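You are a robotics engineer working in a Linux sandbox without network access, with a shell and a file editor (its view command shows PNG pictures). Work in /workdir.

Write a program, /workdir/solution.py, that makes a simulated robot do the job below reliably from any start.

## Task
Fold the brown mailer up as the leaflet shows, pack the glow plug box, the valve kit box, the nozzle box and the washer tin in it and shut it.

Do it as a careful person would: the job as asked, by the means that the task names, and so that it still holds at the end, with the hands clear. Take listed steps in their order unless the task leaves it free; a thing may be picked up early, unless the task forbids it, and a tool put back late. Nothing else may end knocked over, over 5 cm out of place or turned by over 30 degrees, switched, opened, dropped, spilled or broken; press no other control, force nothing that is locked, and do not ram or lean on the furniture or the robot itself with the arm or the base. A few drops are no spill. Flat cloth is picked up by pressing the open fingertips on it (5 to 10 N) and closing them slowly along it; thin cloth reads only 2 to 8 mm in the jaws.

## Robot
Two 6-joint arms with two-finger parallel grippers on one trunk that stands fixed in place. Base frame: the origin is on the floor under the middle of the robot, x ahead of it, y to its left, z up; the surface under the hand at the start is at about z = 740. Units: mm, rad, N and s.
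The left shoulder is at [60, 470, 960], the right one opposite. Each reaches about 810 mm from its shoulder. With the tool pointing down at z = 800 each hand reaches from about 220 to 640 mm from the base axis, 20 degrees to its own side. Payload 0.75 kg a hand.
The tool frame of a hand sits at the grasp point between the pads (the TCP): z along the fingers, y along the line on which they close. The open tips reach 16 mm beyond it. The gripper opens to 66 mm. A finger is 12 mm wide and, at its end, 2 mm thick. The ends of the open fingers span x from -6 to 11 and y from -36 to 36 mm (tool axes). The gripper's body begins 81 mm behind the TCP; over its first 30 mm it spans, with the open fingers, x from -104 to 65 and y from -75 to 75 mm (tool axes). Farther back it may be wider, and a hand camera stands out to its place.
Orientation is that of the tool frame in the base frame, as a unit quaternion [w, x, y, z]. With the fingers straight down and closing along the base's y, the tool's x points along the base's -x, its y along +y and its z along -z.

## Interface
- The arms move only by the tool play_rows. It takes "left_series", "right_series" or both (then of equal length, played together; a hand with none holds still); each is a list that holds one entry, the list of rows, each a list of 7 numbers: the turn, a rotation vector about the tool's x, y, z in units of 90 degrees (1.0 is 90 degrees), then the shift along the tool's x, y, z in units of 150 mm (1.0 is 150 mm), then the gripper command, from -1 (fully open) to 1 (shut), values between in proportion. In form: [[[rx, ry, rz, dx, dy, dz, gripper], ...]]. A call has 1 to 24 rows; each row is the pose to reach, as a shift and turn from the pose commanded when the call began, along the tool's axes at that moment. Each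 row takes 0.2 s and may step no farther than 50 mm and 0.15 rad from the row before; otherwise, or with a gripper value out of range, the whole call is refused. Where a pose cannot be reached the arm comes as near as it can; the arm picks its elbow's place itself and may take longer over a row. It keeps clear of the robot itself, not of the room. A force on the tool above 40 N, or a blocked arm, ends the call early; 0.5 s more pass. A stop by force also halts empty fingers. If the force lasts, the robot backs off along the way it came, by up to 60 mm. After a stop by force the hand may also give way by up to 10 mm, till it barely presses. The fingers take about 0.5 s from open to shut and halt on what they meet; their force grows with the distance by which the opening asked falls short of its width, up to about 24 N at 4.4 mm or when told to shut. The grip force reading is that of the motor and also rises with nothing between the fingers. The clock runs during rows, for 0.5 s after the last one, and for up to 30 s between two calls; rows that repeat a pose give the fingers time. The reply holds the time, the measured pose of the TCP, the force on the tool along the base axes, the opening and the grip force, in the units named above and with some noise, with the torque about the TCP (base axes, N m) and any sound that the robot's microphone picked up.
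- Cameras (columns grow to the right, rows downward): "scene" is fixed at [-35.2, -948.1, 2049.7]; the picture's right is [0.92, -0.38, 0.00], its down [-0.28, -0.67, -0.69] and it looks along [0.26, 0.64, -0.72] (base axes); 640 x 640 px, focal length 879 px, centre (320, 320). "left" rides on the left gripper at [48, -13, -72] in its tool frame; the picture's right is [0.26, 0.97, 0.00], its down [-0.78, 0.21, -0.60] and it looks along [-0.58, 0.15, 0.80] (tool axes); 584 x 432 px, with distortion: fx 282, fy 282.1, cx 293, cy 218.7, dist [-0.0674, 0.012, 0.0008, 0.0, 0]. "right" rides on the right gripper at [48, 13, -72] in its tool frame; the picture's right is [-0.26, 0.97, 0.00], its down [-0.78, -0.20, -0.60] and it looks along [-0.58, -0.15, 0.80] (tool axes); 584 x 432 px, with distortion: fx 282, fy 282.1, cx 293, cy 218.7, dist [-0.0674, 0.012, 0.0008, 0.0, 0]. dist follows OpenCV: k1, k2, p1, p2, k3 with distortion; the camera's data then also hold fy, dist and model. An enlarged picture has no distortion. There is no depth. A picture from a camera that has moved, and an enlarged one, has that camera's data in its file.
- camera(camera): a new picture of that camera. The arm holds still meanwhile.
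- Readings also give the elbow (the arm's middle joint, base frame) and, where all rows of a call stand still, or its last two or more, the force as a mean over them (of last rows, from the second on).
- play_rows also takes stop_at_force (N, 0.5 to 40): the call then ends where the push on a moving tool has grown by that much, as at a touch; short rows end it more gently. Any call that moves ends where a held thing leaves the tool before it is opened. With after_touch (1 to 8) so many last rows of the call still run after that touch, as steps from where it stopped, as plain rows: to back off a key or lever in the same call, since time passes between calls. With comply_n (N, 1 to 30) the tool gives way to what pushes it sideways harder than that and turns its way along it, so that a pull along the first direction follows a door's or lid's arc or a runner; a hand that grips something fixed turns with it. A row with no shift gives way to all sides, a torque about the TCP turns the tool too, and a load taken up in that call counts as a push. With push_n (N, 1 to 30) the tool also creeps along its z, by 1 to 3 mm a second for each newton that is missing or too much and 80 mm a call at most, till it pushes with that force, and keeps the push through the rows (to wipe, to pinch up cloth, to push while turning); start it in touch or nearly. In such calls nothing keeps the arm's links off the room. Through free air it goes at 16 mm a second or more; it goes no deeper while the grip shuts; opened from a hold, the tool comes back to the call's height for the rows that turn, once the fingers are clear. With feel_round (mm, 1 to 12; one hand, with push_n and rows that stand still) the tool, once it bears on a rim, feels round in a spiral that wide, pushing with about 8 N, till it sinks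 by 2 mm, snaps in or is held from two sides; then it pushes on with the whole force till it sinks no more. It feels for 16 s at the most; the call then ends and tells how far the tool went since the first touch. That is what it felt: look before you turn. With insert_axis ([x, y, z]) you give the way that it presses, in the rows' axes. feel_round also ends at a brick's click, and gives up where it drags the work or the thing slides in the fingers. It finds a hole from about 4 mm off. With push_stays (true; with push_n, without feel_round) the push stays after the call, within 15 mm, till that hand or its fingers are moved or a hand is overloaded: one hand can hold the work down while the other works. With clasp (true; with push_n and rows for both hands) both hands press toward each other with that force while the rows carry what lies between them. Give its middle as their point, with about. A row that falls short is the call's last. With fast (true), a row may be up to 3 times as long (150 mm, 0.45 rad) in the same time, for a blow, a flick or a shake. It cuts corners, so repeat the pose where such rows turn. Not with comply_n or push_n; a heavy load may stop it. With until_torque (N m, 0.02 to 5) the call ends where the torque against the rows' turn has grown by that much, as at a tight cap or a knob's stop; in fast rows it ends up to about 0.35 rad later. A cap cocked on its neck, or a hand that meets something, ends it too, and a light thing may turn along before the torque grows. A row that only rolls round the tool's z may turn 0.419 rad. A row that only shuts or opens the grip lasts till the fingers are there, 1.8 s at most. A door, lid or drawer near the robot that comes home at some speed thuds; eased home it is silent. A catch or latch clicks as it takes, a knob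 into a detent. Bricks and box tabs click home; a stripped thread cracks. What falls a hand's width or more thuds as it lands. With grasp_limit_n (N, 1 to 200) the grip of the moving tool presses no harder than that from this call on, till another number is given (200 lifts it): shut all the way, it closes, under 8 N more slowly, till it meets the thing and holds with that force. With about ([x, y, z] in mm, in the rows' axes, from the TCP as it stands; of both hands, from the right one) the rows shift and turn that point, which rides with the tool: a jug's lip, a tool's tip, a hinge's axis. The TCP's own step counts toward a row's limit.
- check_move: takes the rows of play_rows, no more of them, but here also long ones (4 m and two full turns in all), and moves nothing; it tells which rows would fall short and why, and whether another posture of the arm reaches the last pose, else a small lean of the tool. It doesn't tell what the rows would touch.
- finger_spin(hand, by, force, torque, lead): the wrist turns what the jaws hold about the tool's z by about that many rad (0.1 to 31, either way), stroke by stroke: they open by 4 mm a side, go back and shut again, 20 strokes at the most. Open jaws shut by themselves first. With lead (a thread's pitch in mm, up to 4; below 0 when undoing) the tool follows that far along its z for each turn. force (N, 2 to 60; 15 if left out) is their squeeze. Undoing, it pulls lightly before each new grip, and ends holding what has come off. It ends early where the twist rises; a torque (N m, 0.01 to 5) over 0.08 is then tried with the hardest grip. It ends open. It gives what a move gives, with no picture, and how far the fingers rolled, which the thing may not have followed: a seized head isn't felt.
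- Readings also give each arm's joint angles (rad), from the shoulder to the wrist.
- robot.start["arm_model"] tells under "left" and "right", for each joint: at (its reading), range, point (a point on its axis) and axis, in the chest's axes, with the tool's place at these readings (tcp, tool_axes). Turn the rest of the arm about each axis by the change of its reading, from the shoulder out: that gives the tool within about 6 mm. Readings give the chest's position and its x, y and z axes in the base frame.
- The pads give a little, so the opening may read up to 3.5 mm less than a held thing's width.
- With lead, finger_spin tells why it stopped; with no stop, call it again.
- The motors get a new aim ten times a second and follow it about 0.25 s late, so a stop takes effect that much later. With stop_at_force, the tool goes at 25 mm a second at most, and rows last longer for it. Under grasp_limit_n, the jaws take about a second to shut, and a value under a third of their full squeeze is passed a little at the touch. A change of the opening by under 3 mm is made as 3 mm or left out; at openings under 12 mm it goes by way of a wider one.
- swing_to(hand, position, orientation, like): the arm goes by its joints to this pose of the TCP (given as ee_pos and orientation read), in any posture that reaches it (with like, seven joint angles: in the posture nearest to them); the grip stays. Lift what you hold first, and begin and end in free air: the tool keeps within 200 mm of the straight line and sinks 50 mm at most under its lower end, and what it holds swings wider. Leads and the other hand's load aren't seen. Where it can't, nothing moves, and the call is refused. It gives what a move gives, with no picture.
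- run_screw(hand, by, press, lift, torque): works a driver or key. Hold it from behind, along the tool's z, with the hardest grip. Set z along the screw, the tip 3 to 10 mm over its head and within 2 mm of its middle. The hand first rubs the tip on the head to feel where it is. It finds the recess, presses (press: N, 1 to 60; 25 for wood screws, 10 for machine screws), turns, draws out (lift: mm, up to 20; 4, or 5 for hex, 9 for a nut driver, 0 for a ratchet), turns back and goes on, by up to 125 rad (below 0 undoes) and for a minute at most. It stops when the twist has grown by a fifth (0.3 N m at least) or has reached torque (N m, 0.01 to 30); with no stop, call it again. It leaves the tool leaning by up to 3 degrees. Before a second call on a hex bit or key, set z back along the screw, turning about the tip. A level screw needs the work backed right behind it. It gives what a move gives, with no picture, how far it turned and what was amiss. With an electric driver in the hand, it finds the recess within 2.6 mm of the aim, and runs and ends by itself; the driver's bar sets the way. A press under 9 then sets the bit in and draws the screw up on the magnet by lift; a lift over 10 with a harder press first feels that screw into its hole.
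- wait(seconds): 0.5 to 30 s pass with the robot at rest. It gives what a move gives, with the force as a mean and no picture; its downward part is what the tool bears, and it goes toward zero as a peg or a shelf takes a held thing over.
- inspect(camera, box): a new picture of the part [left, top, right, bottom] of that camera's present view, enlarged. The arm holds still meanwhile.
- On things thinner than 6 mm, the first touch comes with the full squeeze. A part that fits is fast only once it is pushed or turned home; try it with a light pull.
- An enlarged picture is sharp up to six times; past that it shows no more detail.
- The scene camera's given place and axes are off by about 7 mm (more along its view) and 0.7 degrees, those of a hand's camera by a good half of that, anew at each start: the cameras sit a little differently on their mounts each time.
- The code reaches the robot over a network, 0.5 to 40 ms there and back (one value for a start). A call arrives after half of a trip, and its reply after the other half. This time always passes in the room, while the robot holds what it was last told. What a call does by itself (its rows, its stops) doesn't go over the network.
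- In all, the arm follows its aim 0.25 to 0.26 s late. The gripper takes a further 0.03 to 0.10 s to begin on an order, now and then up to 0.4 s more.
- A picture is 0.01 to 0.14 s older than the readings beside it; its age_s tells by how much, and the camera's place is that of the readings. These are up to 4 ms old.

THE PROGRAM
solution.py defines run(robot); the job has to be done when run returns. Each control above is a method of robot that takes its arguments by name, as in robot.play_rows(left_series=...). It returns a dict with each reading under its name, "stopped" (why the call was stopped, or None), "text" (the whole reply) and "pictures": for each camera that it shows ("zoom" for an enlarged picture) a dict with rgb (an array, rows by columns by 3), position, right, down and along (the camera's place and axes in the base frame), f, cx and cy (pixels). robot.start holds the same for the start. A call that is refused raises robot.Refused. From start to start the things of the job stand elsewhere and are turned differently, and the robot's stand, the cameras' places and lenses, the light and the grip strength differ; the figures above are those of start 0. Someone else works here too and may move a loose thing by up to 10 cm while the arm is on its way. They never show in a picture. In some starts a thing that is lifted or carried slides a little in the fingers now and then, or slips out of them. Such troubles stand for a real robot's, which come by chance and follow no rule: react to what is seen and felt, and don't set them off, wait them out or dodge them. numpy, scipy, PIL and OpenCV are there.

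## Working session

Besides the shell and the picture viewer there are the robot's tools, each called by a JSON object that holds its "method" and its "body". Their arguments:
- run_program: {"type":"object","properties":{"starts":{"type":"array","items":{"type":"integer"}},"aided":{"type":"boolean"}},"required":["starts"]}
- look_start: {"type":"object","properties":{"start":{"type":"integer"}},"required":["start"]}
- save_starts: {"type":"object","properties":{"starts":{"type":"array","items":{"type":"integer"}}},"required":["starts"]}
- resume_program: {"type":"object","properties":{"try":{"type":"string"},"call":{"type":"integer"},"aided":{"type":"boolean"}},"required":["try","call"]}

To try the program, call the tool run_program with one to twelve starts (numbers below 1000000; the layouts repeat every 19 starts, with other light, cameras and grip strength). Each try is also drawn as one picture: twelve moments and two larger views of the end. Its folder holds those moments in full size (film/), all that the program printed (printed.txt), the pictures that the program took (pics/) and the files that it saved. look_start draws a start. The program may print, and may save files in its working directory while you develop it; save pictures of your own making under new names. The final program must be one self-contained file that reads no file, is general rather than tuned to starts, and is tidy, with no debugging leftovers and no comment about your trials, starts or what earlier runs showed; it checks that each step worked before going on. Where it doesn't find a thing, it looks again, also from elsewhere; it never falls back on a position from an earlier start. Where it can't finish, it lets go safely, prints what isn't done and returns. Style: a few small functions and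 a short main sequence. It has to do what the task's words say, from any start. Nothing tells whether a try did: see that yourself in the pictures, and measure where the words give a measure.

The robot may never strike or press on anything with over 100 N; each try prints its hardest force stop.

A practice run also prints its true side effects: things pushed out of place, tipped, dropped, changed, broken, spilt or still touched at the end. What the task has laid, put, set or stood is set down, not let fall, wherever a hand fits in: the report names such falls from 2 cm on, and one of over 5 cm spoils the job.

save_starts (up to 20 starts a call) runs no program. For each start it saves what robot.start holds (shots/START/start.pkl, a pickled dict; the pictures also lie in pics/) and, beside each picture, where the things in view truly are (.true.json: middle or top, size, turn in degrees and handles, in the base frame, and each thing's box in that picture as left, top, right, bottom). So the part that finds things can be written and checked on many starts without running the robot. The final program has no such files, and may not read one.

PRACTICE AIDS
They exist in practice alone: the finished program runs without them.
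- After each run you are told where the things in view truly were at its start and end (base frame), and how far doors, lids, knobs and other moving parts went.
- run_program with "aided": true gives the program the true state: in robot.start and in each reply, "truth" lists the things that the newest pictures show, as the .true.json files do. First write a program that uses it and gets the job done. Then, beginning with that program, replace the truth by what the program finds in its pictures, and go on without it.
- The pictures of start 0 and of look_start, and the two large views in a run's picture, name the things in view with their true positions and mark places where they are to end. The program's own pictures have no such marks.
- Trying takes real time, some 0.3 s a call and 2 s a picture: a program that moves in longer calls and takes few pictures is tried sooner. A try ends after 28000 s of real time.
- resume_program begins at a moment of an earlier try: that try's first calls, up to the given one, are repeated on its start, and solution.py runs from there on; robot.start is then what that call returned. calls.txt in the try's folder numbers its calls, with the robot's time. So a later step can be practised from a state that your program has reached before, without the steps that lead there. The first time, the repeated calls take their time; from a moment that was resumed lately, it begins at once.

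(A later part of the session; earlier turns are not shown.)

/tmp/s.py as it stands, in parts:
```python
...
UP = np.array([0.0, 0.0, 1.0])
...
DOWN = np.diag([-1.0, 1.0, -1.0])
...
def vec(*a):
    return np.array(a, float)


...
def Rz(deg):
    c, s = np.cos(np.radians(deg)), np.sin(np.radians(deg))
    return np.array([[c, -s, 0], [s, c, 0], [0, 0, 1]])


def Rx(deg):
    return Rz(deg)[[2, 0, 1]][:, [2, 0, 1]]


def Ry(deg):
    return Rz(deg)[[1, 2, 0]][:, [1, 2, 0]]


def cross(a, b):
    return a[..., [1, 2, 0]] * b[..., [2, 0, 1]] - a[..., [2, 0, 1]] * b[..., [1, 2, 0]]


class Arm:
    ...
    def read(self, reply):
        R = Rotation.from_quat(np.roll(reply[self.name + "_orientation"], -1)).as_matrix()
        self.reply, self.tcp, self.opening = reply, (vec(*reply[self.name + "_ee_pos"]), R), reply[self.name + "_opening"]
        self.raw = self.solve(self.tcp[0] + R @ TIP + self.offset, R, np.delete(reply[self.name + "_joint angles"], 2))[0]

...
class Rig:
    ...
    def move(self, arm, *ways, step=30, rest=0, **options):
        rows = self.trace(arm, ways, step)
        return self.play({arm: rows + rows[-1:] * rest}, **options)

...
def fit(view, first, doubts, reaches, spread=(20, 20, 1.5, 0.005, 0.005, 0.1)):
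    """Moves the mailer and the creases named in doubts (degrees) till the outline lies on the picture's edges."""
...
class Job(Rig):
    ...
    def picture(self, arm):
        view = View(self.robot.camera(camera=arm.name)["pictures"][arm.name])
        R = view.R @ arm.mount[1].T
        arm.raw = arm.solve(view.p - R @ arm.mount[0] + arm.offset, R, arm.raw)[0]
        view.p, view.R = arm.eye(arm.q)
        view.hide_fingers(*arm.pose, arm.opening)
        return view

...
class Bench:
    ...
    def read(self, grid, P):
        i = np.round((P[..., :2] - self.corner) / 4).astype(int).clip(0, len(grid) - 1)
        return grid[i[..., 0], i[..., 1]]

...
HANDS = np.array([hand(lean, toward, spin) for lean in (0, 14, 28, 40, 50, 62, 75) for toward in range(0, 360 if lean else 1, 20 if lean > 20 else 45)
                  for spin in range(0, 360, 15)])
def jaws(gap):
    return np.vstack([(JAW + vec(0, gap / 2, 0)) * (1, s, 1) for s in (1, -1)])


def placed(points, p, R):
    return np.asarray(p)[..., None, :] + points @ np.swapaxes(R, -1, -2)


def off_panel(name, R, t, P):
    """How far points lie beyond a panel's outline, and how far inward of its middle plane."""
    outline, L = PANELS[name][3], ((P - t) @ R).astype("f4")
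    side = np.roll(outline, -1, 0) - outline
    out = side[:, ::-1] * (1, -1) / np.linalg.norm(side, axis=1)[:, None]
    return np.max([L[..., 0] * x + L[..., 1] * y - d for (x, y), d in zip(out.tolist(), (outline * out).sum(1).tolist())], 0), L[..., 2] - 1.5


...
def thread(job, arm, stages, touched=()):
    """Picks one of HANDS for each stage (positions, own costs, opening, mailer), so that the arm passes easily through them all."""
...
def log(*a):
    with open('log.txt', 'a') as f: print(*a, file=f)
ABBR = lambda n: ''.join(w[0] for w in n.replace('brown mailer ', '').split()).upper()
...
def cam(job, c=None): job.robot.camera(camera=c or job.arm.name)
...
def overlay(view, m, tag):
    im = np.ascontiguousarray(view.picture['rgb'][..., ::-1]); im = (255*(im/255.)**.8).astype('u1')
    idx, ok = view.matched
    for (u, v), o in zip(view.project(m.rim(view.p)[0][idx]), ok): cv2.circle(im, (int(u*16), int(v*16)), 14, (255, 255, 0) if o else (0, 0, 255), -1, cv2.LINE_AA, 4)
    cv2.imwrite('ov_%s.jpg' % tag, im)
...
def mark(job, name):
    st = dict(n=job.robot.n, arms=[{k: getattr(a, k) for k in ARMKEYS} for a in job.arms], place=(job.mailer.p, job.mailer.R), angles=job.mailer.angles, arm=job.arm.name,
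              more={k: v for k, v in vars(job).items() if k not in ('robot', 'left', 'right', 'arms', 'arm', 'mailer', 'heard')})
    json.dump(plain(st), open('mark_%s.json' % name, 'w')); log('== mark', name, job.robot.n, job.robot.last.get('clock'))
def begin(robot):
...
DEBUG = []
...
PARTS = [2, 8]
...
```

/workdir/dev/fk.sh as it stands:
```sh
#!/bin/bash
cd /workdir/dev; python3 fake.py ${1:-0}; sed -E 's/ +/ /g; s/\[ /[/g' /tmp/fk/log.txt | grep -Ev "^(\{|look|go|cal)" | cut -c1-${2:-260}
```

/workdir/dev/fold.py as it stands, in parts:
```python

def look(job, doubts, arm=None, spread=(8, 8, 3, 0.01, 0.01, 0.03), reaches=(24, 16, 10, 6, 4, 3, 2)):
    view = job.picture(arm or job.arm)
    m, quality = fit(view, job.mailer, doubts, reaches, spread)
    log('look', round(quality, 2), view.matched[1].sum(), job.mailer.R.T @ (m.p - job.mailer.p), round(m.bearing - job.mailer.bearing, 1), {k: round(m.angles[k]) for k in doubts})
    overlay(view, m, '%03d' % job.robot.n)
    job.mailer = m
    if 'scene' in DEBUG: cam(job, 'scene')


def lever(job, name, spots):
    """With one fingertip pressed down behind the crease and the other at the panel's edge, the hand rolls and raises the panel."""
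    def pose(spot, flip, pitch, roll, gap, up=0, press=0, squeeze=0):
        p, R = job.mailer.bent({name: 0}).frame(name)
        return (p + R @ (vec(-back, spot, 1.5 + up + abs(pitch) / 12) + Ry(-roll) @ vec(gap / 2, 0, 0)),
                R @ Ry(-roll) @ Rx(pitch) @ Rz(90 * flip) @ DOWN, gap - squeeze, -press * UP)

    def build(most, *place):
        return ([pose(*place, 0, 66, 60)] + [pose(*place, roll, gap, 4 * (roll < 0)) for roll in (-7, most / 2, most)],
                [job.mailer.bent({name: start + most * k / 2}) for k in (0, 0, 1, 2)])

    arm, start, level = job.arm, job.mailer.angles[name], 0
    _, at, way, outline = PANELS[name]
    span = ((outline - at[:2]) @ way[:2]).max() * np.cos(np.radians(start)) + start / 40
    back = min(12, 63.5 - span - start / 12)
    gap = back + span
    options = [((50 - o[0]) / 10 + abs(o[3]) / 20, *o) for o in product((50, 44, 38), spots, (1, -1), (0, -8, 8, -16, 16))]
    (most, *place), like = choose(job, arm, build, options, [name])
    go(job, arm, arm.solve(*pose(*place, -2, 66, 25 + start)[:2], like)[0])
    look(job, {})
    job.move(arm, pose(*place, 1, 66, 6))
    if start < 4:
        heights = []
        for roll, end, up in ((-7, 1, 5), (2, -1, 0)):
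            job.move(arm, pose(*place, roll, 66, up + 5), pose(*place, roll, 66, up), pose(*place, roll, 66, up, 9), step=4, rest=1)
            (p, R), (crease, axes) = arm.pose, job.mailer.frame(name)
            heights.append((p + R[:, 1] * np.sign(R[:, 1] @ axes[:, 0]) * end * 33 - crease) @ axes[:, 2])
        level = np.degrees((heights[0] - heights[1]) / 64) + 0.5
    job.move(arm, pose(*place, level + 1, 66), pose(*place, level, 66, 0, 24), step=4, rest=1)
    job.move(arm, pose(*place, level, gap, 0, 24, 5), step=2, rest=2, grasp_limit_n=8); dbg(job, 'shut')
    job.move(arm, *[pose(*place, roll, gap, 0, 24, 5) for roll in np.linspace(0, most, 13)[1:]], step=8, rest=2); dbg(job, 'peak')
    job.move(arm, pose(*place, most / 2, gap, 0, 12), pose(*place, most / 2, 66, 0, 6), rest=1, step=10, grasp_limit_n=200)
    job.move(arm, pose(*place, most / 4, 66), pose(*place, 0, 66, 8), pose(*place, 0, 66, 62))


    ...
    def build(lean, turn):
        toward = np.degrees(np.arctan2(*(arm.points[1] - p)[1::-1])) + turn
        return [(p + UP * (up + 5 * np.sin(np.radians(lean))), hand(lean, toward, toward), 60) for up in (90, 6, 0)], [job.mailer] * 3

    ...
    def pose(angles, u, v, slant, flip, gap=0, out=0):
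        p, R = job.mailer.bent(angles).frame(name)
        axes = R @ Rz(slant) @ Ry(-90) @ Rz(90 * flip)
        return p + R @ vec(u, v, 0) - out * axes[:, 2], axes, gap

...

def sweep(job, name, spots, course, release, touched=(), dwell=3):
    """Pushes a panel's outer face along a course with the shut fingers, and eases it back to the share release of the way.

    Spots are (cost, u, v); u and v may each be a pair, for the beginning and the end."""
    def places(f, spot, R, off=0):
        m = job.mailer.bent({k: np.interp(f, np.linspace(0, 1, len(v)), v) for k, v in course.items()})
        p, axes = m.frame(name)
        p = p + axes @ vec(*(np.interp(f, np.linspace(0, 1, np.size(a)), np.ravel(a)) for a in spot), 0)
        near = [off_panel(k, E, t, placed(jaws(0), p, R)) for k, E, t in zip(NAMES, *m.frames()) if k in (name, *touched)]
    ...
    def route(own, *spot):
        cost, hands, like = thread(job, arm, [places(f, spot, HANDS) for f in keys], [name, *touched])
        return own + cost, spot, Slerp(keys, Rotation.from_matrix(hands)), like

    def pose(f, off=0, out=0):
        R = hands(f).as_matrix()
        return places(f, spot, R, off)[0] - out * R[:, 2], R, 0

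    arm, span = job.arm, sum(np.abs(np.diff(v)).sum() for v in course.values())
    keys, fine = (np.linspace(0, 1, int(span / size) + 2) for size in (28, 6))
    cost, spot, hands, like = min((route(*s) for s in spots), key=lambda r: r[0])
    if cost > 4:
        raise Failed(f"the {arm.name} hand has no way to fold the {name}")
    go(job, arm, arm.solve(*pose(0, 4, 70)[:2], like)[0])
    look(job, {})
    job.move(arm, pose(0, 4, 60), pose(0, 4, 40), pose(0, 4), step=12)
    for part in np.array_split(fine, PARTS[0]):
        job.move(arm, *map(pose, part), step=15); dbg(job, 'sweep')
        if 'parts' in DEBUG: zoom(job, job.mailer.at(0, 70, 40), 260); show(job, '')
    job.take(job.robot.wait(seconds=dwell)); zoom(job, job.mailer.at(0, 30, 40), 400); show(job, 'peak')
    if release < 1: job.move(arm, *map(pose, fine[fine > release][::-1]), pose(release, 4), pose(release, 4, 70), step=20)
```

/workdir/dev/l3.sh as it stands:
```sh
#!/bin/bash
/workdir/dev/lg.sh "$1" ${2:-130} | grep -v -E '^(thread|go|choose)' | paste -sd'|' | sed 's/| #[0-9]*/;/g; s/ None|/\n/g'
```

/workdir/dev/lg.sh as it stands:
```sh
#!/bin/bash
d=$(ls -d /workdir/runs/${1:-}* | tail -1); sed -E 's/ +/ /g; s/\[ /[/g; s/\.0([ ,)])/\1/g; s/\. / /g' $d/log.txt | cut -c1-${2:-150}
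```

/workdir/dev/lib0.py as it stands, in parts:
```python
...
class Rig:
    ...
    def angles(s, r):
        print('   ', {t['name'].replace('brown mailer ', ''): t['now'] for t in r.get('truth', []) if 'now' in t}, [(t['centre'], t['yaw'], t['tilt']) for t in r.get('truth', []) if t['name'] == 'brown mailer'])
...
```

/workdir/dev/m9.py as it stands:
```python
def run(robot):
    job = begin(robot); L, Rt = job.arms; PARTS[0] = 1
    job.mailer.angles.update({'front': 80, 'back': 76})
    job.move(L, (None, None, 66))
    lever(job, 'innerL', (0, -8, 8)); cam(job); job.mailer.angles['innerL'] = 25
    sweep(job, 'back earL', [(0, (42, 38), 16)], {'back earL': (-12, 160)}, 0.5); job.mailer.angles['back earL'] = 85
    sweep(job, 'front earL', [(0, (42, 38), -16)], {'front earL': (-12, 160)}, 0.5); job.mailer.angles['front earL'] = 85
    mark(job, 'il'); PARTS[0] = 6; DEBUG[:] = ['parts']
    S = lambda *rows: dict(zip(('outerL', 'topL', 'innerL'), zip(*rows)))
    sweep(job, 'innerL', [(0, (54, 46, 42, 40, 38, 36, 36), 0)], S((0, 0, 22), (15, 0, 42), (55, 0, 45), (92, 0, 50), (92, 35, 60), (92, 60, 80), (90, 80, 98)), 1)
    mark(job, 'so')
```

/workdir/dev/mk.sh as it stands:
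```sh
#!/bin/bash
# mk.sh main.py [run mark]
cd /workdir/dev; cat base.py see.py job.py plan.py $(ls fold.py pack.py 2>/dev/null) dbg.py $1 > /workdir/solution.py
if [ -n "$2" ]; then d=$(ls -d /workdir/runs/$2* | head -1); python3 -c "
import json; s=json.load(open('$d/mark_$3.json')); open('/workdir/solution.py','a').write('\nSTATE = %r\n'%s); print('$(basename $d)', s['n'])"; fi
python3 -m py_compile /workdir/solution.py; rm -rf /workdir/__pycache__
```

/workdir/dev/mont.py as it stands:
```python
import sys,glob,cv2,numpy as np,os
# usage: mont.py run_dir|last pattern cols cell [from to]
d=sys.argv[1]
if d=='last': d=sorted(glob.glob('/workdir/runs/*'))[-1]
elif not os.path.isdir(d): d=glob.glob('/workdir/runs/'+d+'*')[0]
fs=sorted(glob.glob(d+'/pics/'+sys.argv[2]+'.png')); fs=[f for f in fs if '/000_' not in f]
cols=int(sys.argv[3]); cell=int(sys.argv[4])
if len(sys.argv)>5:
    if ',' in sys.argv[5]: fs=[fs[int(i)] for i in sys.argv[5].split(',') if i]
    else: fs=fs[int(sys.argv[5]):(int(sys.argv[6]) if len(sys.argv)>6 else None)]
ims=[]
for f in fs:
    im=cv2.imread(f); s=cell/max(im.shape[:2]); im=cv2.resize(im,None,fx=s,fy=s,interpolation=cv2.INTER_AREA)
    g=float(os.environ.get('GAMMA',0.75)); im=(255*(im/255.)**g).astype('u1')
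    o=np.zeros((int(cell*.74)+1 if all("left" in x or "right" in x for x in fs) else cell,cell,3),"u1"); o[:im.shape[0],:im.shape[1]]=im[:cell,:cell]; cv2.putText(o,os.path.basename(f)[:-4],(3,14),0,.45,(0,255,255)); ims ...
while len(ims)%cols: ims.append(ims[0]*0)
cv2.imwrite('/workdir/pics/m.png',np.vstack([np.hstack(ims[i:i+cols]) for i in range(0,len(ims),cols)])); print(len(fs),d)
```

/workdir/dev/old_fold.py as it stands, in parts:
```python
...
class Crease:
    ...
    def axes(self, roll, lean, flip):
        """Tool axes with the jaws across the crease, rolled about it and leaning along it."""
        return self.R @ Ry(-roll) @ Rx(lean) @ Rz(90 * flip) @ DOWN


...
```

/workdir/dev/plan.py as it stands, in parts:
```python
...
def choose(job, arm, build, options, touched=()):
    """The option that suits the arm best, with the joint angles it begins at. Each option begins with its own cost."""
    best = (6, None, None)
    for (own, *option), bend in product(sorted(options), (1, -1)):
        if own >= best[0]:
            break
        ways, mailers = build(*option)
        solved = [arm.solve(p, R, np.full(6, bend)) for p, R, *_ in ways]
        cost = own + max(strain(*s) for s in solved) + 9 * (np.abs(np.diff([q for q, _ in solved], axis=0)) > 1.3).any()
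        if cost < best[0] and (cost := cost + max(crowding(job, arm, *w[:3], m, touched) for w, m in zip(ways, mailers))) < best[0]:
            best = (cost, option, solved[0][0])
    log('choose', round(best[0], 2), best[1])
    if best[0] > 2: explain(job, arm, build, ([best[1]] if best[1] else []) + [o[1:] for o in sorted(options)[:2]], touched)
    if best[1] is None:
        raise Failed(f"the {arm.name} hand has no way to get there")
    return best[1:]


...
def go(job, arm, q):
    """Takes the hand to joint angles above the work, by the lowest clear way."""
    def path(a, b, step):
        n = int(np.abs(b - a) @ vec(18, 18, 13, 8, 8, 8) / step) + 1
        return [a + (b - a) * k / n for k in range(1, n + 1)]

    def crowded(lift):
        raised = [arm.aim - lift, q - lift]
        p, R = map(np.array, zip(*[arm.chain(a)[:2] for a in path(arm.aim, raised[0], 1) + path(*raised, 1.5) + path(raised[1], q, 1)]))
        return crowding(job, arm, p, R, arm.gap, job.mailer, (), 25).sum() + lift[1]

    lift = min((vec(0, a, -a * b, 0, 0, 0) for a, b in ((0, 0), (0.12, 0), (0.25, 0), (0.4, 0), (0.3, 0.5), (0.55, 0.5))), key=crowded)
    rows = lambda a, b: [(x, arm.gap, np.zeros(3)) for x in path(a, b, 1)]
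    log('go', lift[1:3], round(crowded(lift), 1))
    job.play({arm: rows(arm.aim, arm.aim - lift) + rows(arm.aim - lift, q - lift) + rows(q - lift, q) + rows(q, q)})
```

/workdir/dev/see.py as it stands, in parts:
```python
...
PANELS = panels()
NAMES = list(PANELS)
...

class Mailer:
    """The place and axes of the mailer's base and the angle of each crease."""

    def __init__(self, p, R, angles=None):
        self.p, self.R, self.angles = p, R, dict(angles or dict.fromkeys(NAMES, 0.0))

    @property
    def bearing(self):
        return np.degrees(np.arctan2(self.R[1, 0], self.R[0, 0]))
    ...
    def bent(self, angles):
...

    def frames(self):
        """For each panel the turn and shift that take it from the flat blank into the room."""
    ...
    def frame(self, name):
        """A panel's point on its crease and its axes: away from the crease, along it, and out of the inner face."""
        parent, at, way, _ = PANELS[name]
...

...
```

```bash
cd /workdir/dev; python3 - <<'EOF'
s=open('fold.py').read()
s=s.replace("def pose(spot, flip, pitch,","def pose(spot, spin, pitch,").replace("Rx(pitch) @ Rz(90 * flip)","Rx(pitch) @ Rz(spin)")
s=s.replace("options = [((50 - o[0]) / 10 + abs(o[3]) / 20, *o) for o in product((50, 44, 38), spots, (1, -1), (0, -8, 8, -16, 16))]",
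"""options = [((50 - most + abs(skew) + abs(pitch) / 2) / 10, most, spot, spin + skew, pitch)
               for most, spot, spin, skew, pitch in product((50, 44, 38), spots, (90, -90), (0, -10, 10), (0, -8, 8, -16, 16))]""")
open('fold.py','w').write(s)
EOF
./mk.sh m9.py 047 fw; ./fk.sh 0 500| grep -E 'choose|thread|ok|FAIL'
```

```text
047_start0 171
ok 0 36 calls 6 pics 114 s
choose 2.26 [50, 8, 100, 0]
thread 5.05 [(0.8, 40, 36, 86), (0.6, 40, 56, 116), (0.5, 50, 76, 131), (0.3, 40, 96, 146), (0.5, 40, 96, 146), (0.4, 50, 96, 146), (0.5, 50, 96, 116), (0.6, 50, 96, 101)]
thread 7.04 [(2.5, 40, 95, 146), (1.5, 40, 95, 131), (0.8, 40, 95, 131), (0.6, 40, 95, 131), (0.6, 40, 95, 131), (0.3, 50, 95, 146), (0.2, 50, 75, 116), (0.3, 40, 75, 101)]
thread 22.41 [(16.6, 62, 76, 175), (2.5, 28, 57, 130), (0.5, 50, 76, 145), (0.5, 40, 76, 130), (0.3, 28, 77, 100), (0.1, 14, 88, 70), (0.1, 1, 165, 40), (0.2, 14, -97, 26), (0.2, 28, -106, 11), (0.3, 40, -105, 11)]
```

```bash
cd /workdir/dev; python3 - <<'EOF'
s=open('fold.py').read()
a=s.index("def sweep("); b=s.index("    arm, span = job.arm")
s=s[:a]+'''def against(mailer, name, u, v, R):
    """Where the shut fingers touch a panel's outer face u from its crease, or else its far edge, and how steeply they meet that edge."""
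    (p, axes), far = mailer.frame(name), width(name)
    x, y, z = np.moveaxis(axes.T @ R, -1, 0)
    ahead = cross(vec(0, 1, 0), z) / (np.hypot(z[..., :1], z[..., 2:]) + 1e-6)
    half = lambda way, k: abs((x * way).sum(-1, keepdims=True)) * (5 + 0.3 * k) + abs((y * way).sum(-1, keepdims=True)) * (2.4 + 0.4 * k)
    tip, flank = (half(ahead, k) * ahead - k * z for k in (0, far - u))
    steep = np.arctan2((flank - tip)[..., 2:], (flank - tip)[..., :1]).clip(0)
    local = np.where(steep > 0, vec(far, 0, 0) - flank * (1, 0, 1), (u - tip) * (1, 0, 0) - half(UP, 0) * UP)
    return p + (local + vec(0, v, -1.5)) @ axes.T, steep[..., 0]


def sweep(job, name, spots, course, release, touched=(), dwell=3):
    """Pushes a panel's outer face along a course with the shut fingers, and eases it back to the share release of the way.

    Spots are (cost, u, v); like the creases' angles, u and v may be lists of values along the way."""
    def state(f, spot):
        now = lambda values: np.interp(f, np.linspace(0, 1, np.size(values)), np.ravel(values))
        return job.mailer.bent({k: now(v) for k, v in course.items()}), name, *map(now, spot)

    def stage(m, *spot):
        p, steep = against(m, *spot, HANDS)
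        near = [off_panel(k, E, t, placed(jaws(0), p, HANDS)) for k, E, t in zip(NAMES, *m.frames()) if k in (name, *touched)]
        return p, steep + np.max([np.minimum(inward + 1.5, -beyond).max(-1) for beyond, inward in near], 0).clip(0) / 3, 0, m

    def route(own, *spot):
        cost, hands, like = thread(job, arm, [stage(*state(f, spot)) for f in keys], [name, *touched])
        return own + cost, spot, Slerp(keys, Rotation.from_matrix(hands)), like

    def pose(f, off=0, out=0):
        R, (m, *rest) = hands(f).as_matrix(), state(f, spot)
        return against(m, *rest, R)[0] - off * m.frame(name)[1][:, 2] * (1, 1, 0) - out * R[:, 2], R, 0

'''+s[b:]
s=s.replace("""    _, at, way, outline = PANELS[name]
    span = ((outline - at[:2]) @ way[:2]).max() * np""","    span = width(name) * np")
open('fold.py','w').write(s)
s=open('see.py').read()
s=s.replace('''class Mailer:''','''def width(name):
    """How far a panel reaches from its crease."""
    _, at, way, outline = PANELS[name]
    return ((outline - at[:2]) @ way[:2]).max()


class Mailer:''')
open('see.py','w').write(s)
EOF
sed -i 's/(54, 46, 42, 40, 38, 36, 36)/(44, 40, 40, 40, 38, 36, 36)/' m9.py; ./mk.sh m9.py 047 fw; ./fk.sh 0 500| grep -E 'choose|thread|ok|FAIL'
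```

```text
047_start0 171
ok 0 34 calls 6 pics 103 s
choose 2.26 [50, 8, 100, 0]
thread 2.17 [(0.6, 40, 36, 101), (0.2, 40, 56, 116), (0.1, 40, 76, 146), (0.0, 40, 96, 161), (0.0, 40, 96, 146), (0.0, 50, 96, 146), (0.2, 50, 96, 146), (0.0, 50, 116, 176)]
thread 2.11 [(1.1, 40, 95, 130), (0.6, 40, 95, 130), (0.1, 40, 95, 145), (0.0, 40, 75, 116), (0.0, 40, 75, 116), (0.0, 40, 75, 116), (0.0, 40, 75, 116), (0.0, 40, 75, 116)]
thread 4.01 [(2.1, 0, -71, 85), (1.0, 14, 39, 101), (0.3, 28, 55, 101), (0.0, 28, 55, 86), (0.0, 14, 39, 56), (0.0, 14, 39, 56), (0.0, 0, -71, 40), (0.0, 0, -71, 40), (0.0, 14, -94, 25), (0.0, 28, -104, 10)]
```

{"method": "resume_program", "body": {"try": "047_start0", "call": 171, "aided": true}}

```text
start 0: the program ran to its end; ended at 463 s after 49 calls; force stops 0; side effects: mailer right inner is still touched; picture: runs/048_start0/film.png
truly, at the start (base frame, mm): brown mailer middle [368.0, 226.0, 741.0], turned -86.0 degrees; glow plug box middle [544.0, -130.0, 762.0], turned -83.0 degrees; brown mailer inside top [372.0, 227.0, 743.0], turned -86.0 degrees; valve kit box middle [478.0, -105.0, 761.0], turned -83.0 degrees; nozzle box middle [362.0, -106.0, 762.0], turned -89.0 degrees; washer tin middle [418.0, -182.0, 761.0], turned -86.0 degrees; spares board middle [452.0, -137.0, 746.0], turned -86.0 degrees; blue cloth middle [396.0, -345.0, 758.0], its own corners [[513.0, -305.0, 751.0], [476.0, -386.0, 741.0], [299.0, -335.0, 741.0], [396.0, -254.0, 748.0]], 26% lying open; brown mailer right front ear middle [294.0, 108.0, 741.0], turned to -0.0 degrees (shut 90.0, open 0.0); brown mailer right outer wall middle [376.0, 104.0, 741.0], turned to -0.0 degrees (shut 90.0, open 0.0); brown mailer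 right wall top middle [378.0, 72.0, 741.0], turned to 0.0 degrees (shut 90.0, open 0.0); brown mailer front wall middle [285.0, 221.0, 741.0], turned to 0.0 degrees (shut 90.0, open 0.0); brown mailer right inner wall middle [380.0, 40.0, 741.0], turned to 0.0 degrees (shut 90.0, open 0.0); brown mailer right back ear middle [456.0, 118.0, 741.0], turned to 0.0 degrees (shut 90.0, open 0.0); brown mailer back wall middle [451.0, 232.0, 741.0], turned to -0.0 degrees (shut 90.0, open 0.0); brown mailer left front ear middle [279.0, 335.0, 741.0], turned to -0.0 degrees (shut 90.0, open 0.0)
truly, at the end (base frame, mm): brown mailer middle [390.0, 194.0, 742.0], turned -85.0 degrees; glow plug box middle [544.0, -130.0, 762.0], turned -83.0 degrees; brown mailer inside top [394.0, 194.0, 743.0], turned -85.0 degrees; valve kit box middle [478.0, -105.0, 761.0], turned -83.0 degrees; nozzle box middle [362.0, -106.0, 762.0], turned -89.0 degrees; washer tin middle [418.0, -182.0, 761.0], turned -86.0 degrees; brown mailer right inner wall middle [406.0, 8.0, 741.0], turned to 0.3 degrees (shut 90.0, open 0.0); brown mailer right wall top middle [403.0, 39.0, 741.0], turned to -0.2 degrees (shut 90.0, open 0.0); brown mailer left front ear middle [347.0, 281.0, 773.0], turned to 87.2 degrees (shut 90.0, open 0.0); brown mailer left back ear middle [422.0, 286.0, 775.0], turned to 92.0 degrees (shut 90.0, open 0.0); brown mailer right outer wall middle [401.0, 72.0, 742.0], turned to 0.0 degrees (shut 90.0, open 0.0); brown mailer left outer wall middle [380.0, 316.0, 742.0], turned to 0.0 degrees (shut 90.0, open 0.0); brown mailer right front ear middle [340.0, 75.0, 769.0], turned to -1.1 degrees (shut 90.0, open 0.0); brown mailer left wall top middle [377.0, 348.0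, 742.0], turned to 0.3 degrees (shut 90.0, open 0.0); brown mailer right back ear middle [462.0, 86.0, 768.0], turned to -1.0 degrees (shut 90.0, open 0.0); brown mailer front wall middle [331.0, 189.0, 770.0], turned to 79.0 degrees (shut 90.0, open 0.0)
truly, parts that move: brown mailer right front ear turns from 90 (shut) to 0 (open) degrees: -0 at the start, -13.8 to -0 on the way, -1.1 at the end; brown mailer right outer wall turns from 90 (shut) to 0 (open) degrees: -0 at the start, -0 to -0 on the way, 0 at the end; brown mailer right wall top turns from 90 (shut) to 0 (open) degrees: 0 at the start, -0.2 to 0 on the way, -0.2 at the end; brown mailer front wall turns from 90 (shut) to 0 (open) degrees: 0 at the start, 0 to 143 on the way, 79 at the end; brown mailer right inner wall turns from 90 (shut) to 0 (open) degrees: 0 at the start, 0 to 0.3 on the way, 0.3 at the end; brown mailer right back ear turns from 90 (shut) to 0 (open) degrees: 0 at the start, -6.8 to 0 on the way, -1 at the end; brown mailer back wall turns from 90 (shut) to 0 (open) degrees: -0 at the start, -0 to 139.4 on the way, 73.4 at the end; brown mailer left front ear turns from 90 (shut) to 0 (open) degrees: -0 at the start, -1.1 to 152.4 on the way, 87.2 at the end
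```

```bash
cd /workdir/dev; ./l3.sh | sed -E 's/tips \[[^]]*\] //g; s/ T \[[^]]*\] op [0-9. ]*//g'; python3 mont.py last '*zoom*' 5 300
```

```text
 #172 FW=85 BW=81 x=390 y=194 z=742 yaw=5| why [50, 8, 100, 0] ['', 'floor=0.6', '', 'front=0.4']| why (50, -8, -90, 0) ['', 'floor=0.5', 'wingL=5.9', 'wingL=8.0']| why (50, -8, 90, 0) ['', '99.0[0.2 0.4 2.2 0.3 0.5 -3.1]floor=0.5', 'wingL=3.8', 'wingL=8.4']; LBE=4|look 0.78 47 [-2.5 -3 0.5] 0 {}|look 0.68 77 [2.3 -0.3 -1 ] -0.3 {}; BW=75 LBE=128; LBE=160|peak 409.2 [39.9 60.1 18 ] err [-1.2 -0.1 -0.2] F [4.1 0 -5.7]; LBE=92|look 0.53 57 [2.8 3.4 0.1] 0.7 {}; LFE=102; FW=79 LFE=152|peak 433.7 [-40.3 61.6 17.1] err [-0.1 1.9 -0 ] F [6.4 -0 -5.4]; LFE=87|== mark il 203 438.2|look 0.07 4 [0.7 0.1 -0 ] -0.2 {}| 448.9 [0 195.8 45.5] err [-0 -0 -0.3] F [-5.7 -0.5 2.5]| 450.8 [-0.1 130.7 93.9] err [-0.1 0.9 1.4] F [-1.2 0.2 -4 ]| 453.6 [0.4 64.8 92.4] err [0.3 -0.8 1.1] F [-5.7 4.7 1.3]| 455.5 [-0.4 52.2 63.8] err [-0.5 -1.6 0.6] F [2.2 -0.4 3.4]| 457.5 [0.3 60.4 40.6] err [0.2 -0.5 0.6] F [-4.3 3.7 1.6]| 459.4 [-0.1 80.3 27.5] err [-0.1 -0.4 0.9] F [-4.3 4.7 2.4]|peak 462.9 [0.9 80.2 27.8] err [0.8 -0.5 1.2] F [-1.4 2 1.8]|== mark so 220 None
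9 /workdir/runs/048_start0
```

View /workdir/pics/m.png

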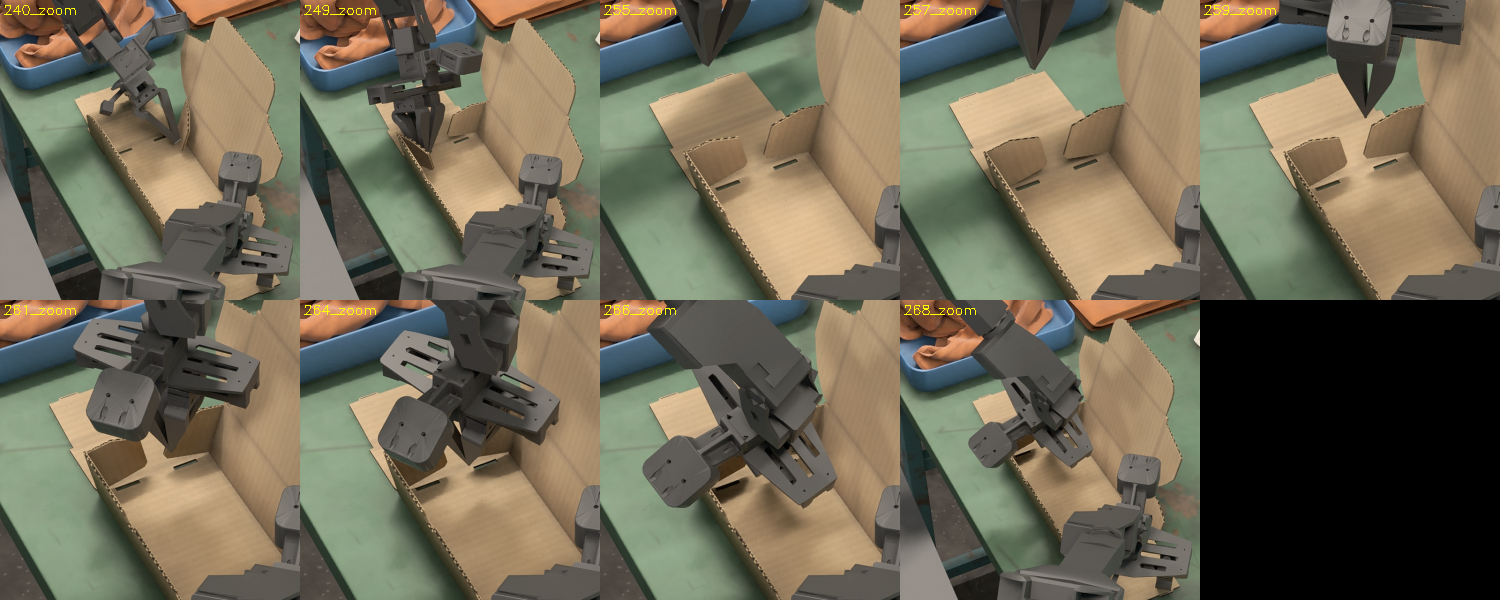

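```bash
cd /workdir/dev; cat > ov.py <<'EOF'
import sys,glob,cv2,numpy as np
d=sorted(glob.glob('/workdir/runs/'+(sys.argv[1] if sys.argv[1]!='last' else '')+'*'))[-1] if not sys.argv[1].startswith('/') else sys.argv[1]
fs=sorted(glob.glob(d+'/ov_*.jpg')); cols=int(sys.argv[2]); s=float(sys.argv[3])
if len(sys.argv)>4: fs=[fs[int(i)] for i in sys.argv[4].split(',')]
ims=[cv2.putText(cv2.resize(cv2.imread(f),(int(584*s),int(432*s)),interpolation=cv2.INTER_AREA),f.split('ov_')[1][:-4],(3,14),0,.5,(0,255,255)) for f in fs]
while len(ims)%cols: ims.append(ims[0]*0)
cv2.imwrite('/workdir/pics/m.png',np.vstack([np.hstack(ims[i:i+cols]) for i in range(0,len(ims),cols)])); print(len(fs))
EOF
python3 ov.py last 2 1; cat off.py
```

```text
4
# offline: the program's parts with the state of a mark, and a run's pictures as views
import glob, json, pickle, os, sys
D='/workdir/dev/'
exec(''.join(open(D+f).read() for f in ('base.py','see.py','job.py','plan.py','fold.py','pack.py','dbg.py') if os.path.exists(D+f)))
log=print
def load(run, name):
    d=sorted(glob.glob('/workdir/runs/'+run+'*'))[0]; globals()['STATE']=json.load(open(f'{d}/mark_{name}.json'))
    class R: start=pickle.load(open('/workdir/shots/0/start.pkl','rb')); Refused=Exception
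    job=begin(R); job.dir=d
    for a in job.arms: a.raw=a.aim-a.zero; a.opening=a.gap
    return job
def shot(job, f, opening=66):
    pic=json.load(open(f[:-4]+'.json')); pic['rgb']=cv2.imread(f)[...,::-1]; view=View(pic)
    if 'left' in f or 'right' in f:
        arm=job.left if 'left' in f else job.right; R=view.R@arm.mount[1].T
        q=arm.solve(view.p-R@arm.mount[0]+arm.offset,R)[0]+arm.zero; view.p,view.R=arm.eye(q); view.hide_fingers(*arm.chain(q)[:2],opening)
    return view
def files(job, pat='*'): return [f for f in sorted(glob.glob(job.dir+'/pics/'+pat+'.png')) if '/000_' not in f]
```

View /workdir/pics/m.png

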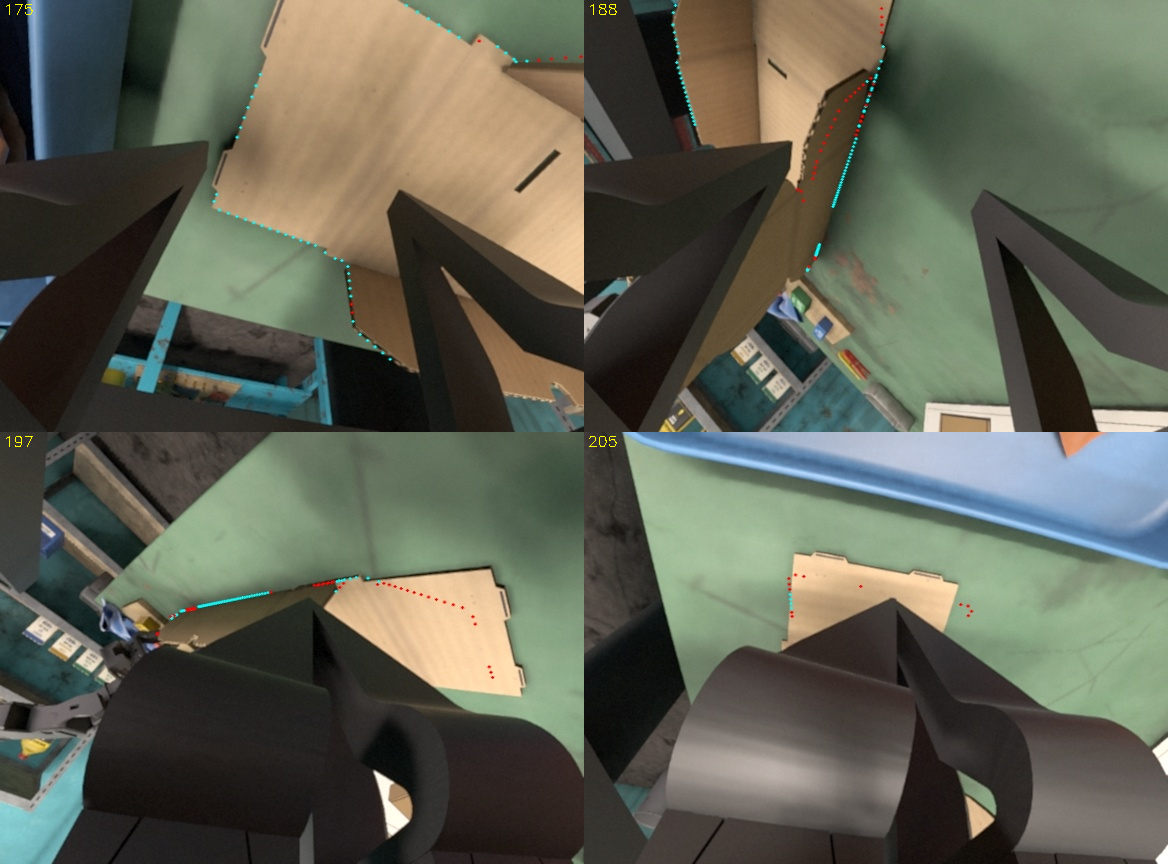

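```bash
cd /workdir/dev; python3 - <<'EOF'
s=open('fold.py').read()
a=s.index("def look("); b=s.index("def lever(")
s=s[:a]+'''def look(job, arm=None):
    view = job.picture(arm or job.arm)
    doubts = {name: 6 for name, angle in job.mailer.angles.items() if angle > 3}
    m, quality = fit(view, job.mailer, doubts, (24, 16, 10, 6, 4, 3, 2), (5, 5, 2, 0.008, 0.008, 0.02))
    log('look', round(quality, 2), view.matched[1].sum(), job.mailer.R.T @ (m.p - job.mailer.p), round(m.bearing - job.mailer.bearing, 1), *['%s=%.0f' % (ABBR(k), m.angles[k]) for k in doubts])
    overlay(view, m, '%03d' % job.robot.n)
    if quality > 0.5:
        job.mailer = m
    if 'scene' in DEBUG: cam(job, 'scene')


'''+s[b:]
a=s.index("    def pose(spot, spin"); b=s.index("    def build(most")
s=s[:a]+'''    def pose(spot, spin, pitch, roll, gap, up=0, press=0, squeeze=0, out=0):
        p, R = job.mailer.bent({name: 0}).frame(name)
        axes = Ry(-roll) @ Rx(pitch) @ Rz(spin) @ DOWN
        tip = vec(out - back, spot, 1.5 + up + abs(pitch) / 12) + gap / 2 * np.sign(axes[0, 1]) * axes[:, 1] * (1, -1, 1)
        return p + R @ tip, R @ axes, gap - squeeze, -press * UP

'''+s[b:]
a=s.index("    job.move(arm, pose(*place, 1, 66, 6))"); b=s.index("    job.move(arm, pose(*place, level + 1, 66)")
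s=s[:a]+'''    job.move(arm, pose(*place, 1, 66, 6, out=7))
    if start < 4:
        heights = []
        for roll, end, up in ((5, -1, 0), (-7, 1, 5)):
            job.move(arm, *[pose(*place, roll, 66, *way, out=7) for way in ((up + 5, 0), (up, 0), (up, 9))], step=4, rest=1)
            (p, R), (crease, axes) = arm.pose, job.mailer.frame(name)
            heights.append((p + R[:, 1] * np.sign(R[:, 1] @ axes[:, 0]) * end * 33 - crease) @ axes[:, 2])
        level = np.degrees((heights[1] - heights[0]) / 64) + 0.5
        job.mailer.p = job.mailer.p + UP * (heights[0] - 1.5 - abs(place[2]) / 12); log('level', np.array([level, *heights]))
        job.move(arm, pose(*place, -7, 66, 5, 4, out=7), pose(*place, -7, 66, 5, 4, out=-6), step=4, rest=1)
    else:
        job.move(arm, pose(*place, 0, 66, 3, out=7), pose(*place, 0, 66, 3), step=4)
'''+s[b:]
s=s.replace("look(job, {})","look(job)")
s=s.replace("job.move(arm, pose(0, 4, 60), pose(0, 4, 40), pose(0, 4), step=12)","job.move(arm, pose(0, 4, 70), (), (), (), pose(0, 4), step=12)")
open('fold.py','w').write(s)
s=open('plan.py').read()
s=s.replace("""    rows = lambda a, b: [(x, arm.gap, np.zeros(3)) for x in path(a, b, 1)]""","""    rows = lambda a, b, gap=66: [(x, gap, np.zeros(3)) for x in path(a, b, 1)]""").replace("rows(arm.aim, arm.aim - lift) +","rows(arm.aim, arm.aim - lift, arm.gap) +").replace("+ rows(q, q)})","+ 2 * rows(q, q)})").replace("p, R, arm.gap, job.mailer, (), 25)","p, R, 66, job.mailer, (), 25)")
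open('plan.py','w').write(s)
EOF
sed -i "s/'innerL', (0, -8, 8))/'innerL', (0, -4, 4))/; /None, None, 66/d" m9.py; sed -i 's/if best\[0\] > 2: explain/if best[0] > 4: explain/' plan.py; sed -i 's/(thread|go|choose)/(thread|go|choose| why)/' l3.sh; sed -i 's/$/ | sed -E "s,tips \\[[^]]*\\] ,,g; s, T \\[[^]]*\\] op [0-9. ]*,,g"/;1s/.*/#!\/bin\/bash/' l3.sh; cat l3.sh; ./mk.sh m9.py 047 fw; ./fk.sh 0 200| grep -E 'choose|ok|FAIL'
```

```text
#!/bin/bash
/workdir/dev/lg.sh "$1" ${2:-130} | grep -v -E '^(thread|go|choose| why)' | paste -sd'|' | sed 's/| #[0-9]*/;/g; s/ None|/\n/g' | sed -E "s,tips \[[^]]*\] ,,g; s, T \[[^]]*\] op [0-9. ]*,,g"
047_start0 171
ok 0 34 calls 6 pics 105 s
choose 3.69 [50, 4, 100, -8]
```

{"method": "resume_program", "body": {"try": "047_start0", "call": 171, "aided": true}}

```text
start 0: the program ran to its end; ended at 471 s after 51 calls; force stops 0; side effects: mailer right inner is still touched; picture: runs/049_start0/film.png
truly, at the start (base frame, mm): brown mailer middle [368.0, 226.0, 741.0], turned -86.0 degrees; glow plug box middle [544.0, -130.0, 762.0], turned -83.0 degrees; brown mailer inside top [372.0, 227.0, 743.0], turned -86.0 degrees; valve kit box middle [478.0, -105.0, 761.0], turned -83.0 degrees; nozzle box middle [362.0, -106.0, 762.0], turned -89.0 degrees; washer tin middle [418.0, -182.0, 761.0], turned -86.0 degrees; spares board middle [452.0, -137.0, 746.0], turned -86.0 degrees; blue cloth middle [396.0, -345.0, 758.0], its own corners [[513.0, -305.0, 751.0], [476.0, -386.0, 741.0], [299.0, -335.0, 741.0], [396.0, -254.0, 748.0]], 26% lying open; brown mailer right front ear middle [294.0, 108.0, 741.0], turned to -0.0 degrees (shut 90.0, open 0.0); brown mailer right outer wall middle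 [376.0, 104.0, 741.0], turned to -0.0 degrees (shut 90.0, open 0.0); brown mailer right wall top middle [378.0, 72.0, 741.0], turned to 0.0 degrees (shut 90.0, open 0.0); brown mailer front wall middle [285.0, 221.0, 741.0], turned to 0.0 degrees (shut 90.0, open 0.0); brown mailer right inner wall middle [380.0, 40.0, 741.0], turned to 0.0 degrees (shut 90.0, open 0.0); brown mailer right back ear middle [456.0, 118.0, 741.0], turned to 0.0 degrees (shut 90.0, open 0.0); brown mailer back wall middle [451.0, 232.0, 741.0], turned to -0.0 degrees (shut 90.0, open 0.0); brown mailer left front ear middle [279.0, 335.0, 741.0], turned to -0.0 degrees (shut 90.0, open 0.0)
truly, at the end (base frame, mm): brown mailer middle [390.0, 194.0, 742.0], turned -85.0 degrees; glow plug box middle [544.0, -130.0, 762.0], turned -83.0 degrees; brown mailer inside top [394.0, 194.0, 743.0], turned -85.0 degrees; valve kit box middle [478.0, -105.0, 761.0], turned -83.0 degrees; nozzle box middle [362.0, -106.0, 762.0], turned -89.0 degrees; washer tin middle [418.0, -182.0, 761.0], turned -86.0 degrees; brown mailer right inner wall middle [406.0, 8.0, 741.0], turned to 0.3 degrees (shut 90.0, open 0.0); brown mailer right wall top middle [403.0, 39.0, 741.0], turned to -0.3 degrees (shut 90.0, open 0.0); brown mailer left front ear middle [346.0, 282.0, 773.0], turned to 85.7 degrees (shut 90.0, open 0.0); brown mailer left back ear middle [422.0, 287.0, 775.0], turned to 90.1 degrees (shut 90.0, open 0.0); brown mailer right outer wall middle [401.0, 72.0, 742.0], turned to 0.0 degrees (shut 90.0, open 0.0); brown mailer left outer wall middle [380.0, 316.0, 742.0], turned to 0.0 degrees (shut 90.0, open 0.0); brown mailer right front ear middle [340.0, 75.0, 768.0], turned to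 -1.1 degrees (shut 90.0, open 0.0); brown mailer front wall middle [331.0, 189.0, 770.0], turned to 78.1 degrees (shut 90.0, open 0.0); brown mailer right back ear middle [462.0, 86.0, 768.0], turned to -1.0 degrees (shut 90.0, open 0.0); brown mailer left wall top middle [377.0, 348.0, 742.0], turned to -0.0 degrees (shut 90.0, open 0.0)
truly, parts that move: brown mailer right front ear turns from 90 (shut) to 0 (open) degrees: -0 at the start, -1.1 to -0 on the way, -1.1 at the end; brown mailer right outer wall turns from 90 (shut) to 0 (open) degrees: -0 at the start, -0 to -0 on the way, 0 at the end; brown mailer right wall top turns from 90 (shut) to 0 (open) degrees: 0 at the start, -0.3 to 0 on the way, -0.3 at the end; brown mailer front wall turns from 90 (shut) to 0 (open) degrees: 0 at the start, 0 to 84.9 on the way, 78.1 at the end; brown mailer right inner wall turns from 90 (shut) to 0 (open) degrees: 0 at the start, 0 to 0.3 on the way, 0.3 at the end; brown mailer right back ear turns from 90 (shut) to 0 (open) degrees: 0 at the start, -1 to 0 on the way, -1 at the end; brown mailer back wall turns from 90 (shut) to 0 (open) degrees: -0 at the start, -0 to 81.4 on the way, 73.4 at the end; brown mailer left front ear turns from 90 (shut) to 0 (open) degrees: -0 at the start, -1.1 to 149.7 on the way, 85.7 at the end
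```

```bash
cd /workdir/dev; ./l3.sh; python3 mont.py last '*zoom*' 6 260 2 8
```

```text
 #172 FW=85 LBE=4 x=390 y=194 z=742 yaw=5|look 0.93 62 [-1 -3.2 0.7] 0.1 F=79 B=81|level [-2.7 2.5 -1 ]|look 0.74 163 [2.8 1.1 0.9] 0 F=83 B=82 I=25; LBE=100; LBE=157 BW=73|peak 413.4 [37.3 58.1 16 ] err [-1.3 -0.2 -0.8] F [4.2 -0 -6.3]; LBE=90|look 0.74 218 [-0.7 2.5 -0.3] 0.4 F=86 B=74 BE=90 I=25; LFE=119 FW=82; LFE=149 FW=78|peak 438.6 [-36 59.5 16.5] err [2.5 0.4 0.8] F [-3.6 2.2 3.3]; LFE=86|== mark il 204 443.2|look 0.74 189 [-1.7 -2.1 0 ] -0.5 F=76 B=73 FE=85 BE=89 I=25| 456.9 [-0.9 195.9 46.2] err [-0.9 0.1 0.4] F [-4.9 1.3 2.1]| 458.8 [-0.8 129.9 93 ] err [-0.8 0.2 0.8] F [-0.6 0.9 -4.8]| 461.6 [-1.3 65.2 92.4] err [-1.4 -0.5 0.5] F [-6.1 4.3 0.3]| 463.5 [-0.5 53.2 64.5] err [-0.6 -0.6 1.1] F [-6.6 5.1 2.6]| 465.4 [-0.9 61.5 40.9] err [-1 0.5 0.3] F [-0 -1.9 2.5]| 467.4 [1 78.5 29.3] err [0.9 -1.2 2.1] F [-2.6 3.5 2.4]|peak 470.9 [1.2 78.8 29.2] err [1.2 -0.9 2.1] F [-3.5 4 2.5]|== mark so 222 None
6 /workdir/runs/049_start0
```

View /workdir/pics/m.png

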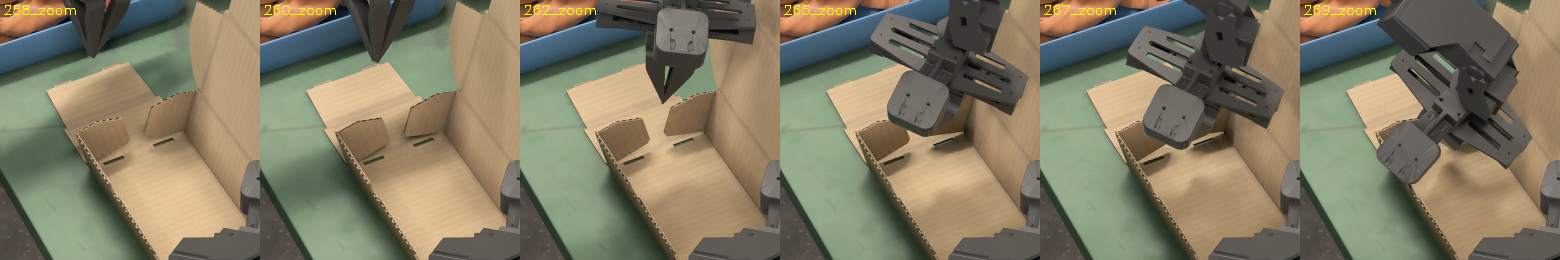

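```bash
cd /workdir/dev; sed -i "s/out=-6), step=4, rest=1)/out=-6), step=4, rest=1); dbg(job, 'slid')/; s/pose(\*place, level, 66, 0, 24), step=4, rest=1)/pose(*place, level, 66, 0, 24), step=4, rest=1); dbg(job, 'down')/" fold.py
cat > m10.py <<'EOF'
def run(robot):
    job = begin(robot); L, Rt = job.arms; PARTS[0] = 1; DEBUG[:] = ['slid!', 'down!', 'shut!', 'peak!']
    job.mailer.angles.update({'front': 80, 'back': 76})
    lever(job, 'innerL', (0, -4, 4)); cam(job); job.mailer.angles['innerL'] = 25; mark(job, 'lv')
EOF
./mk.sh m10.py 047 fw
```

```text
047_start0 171
```

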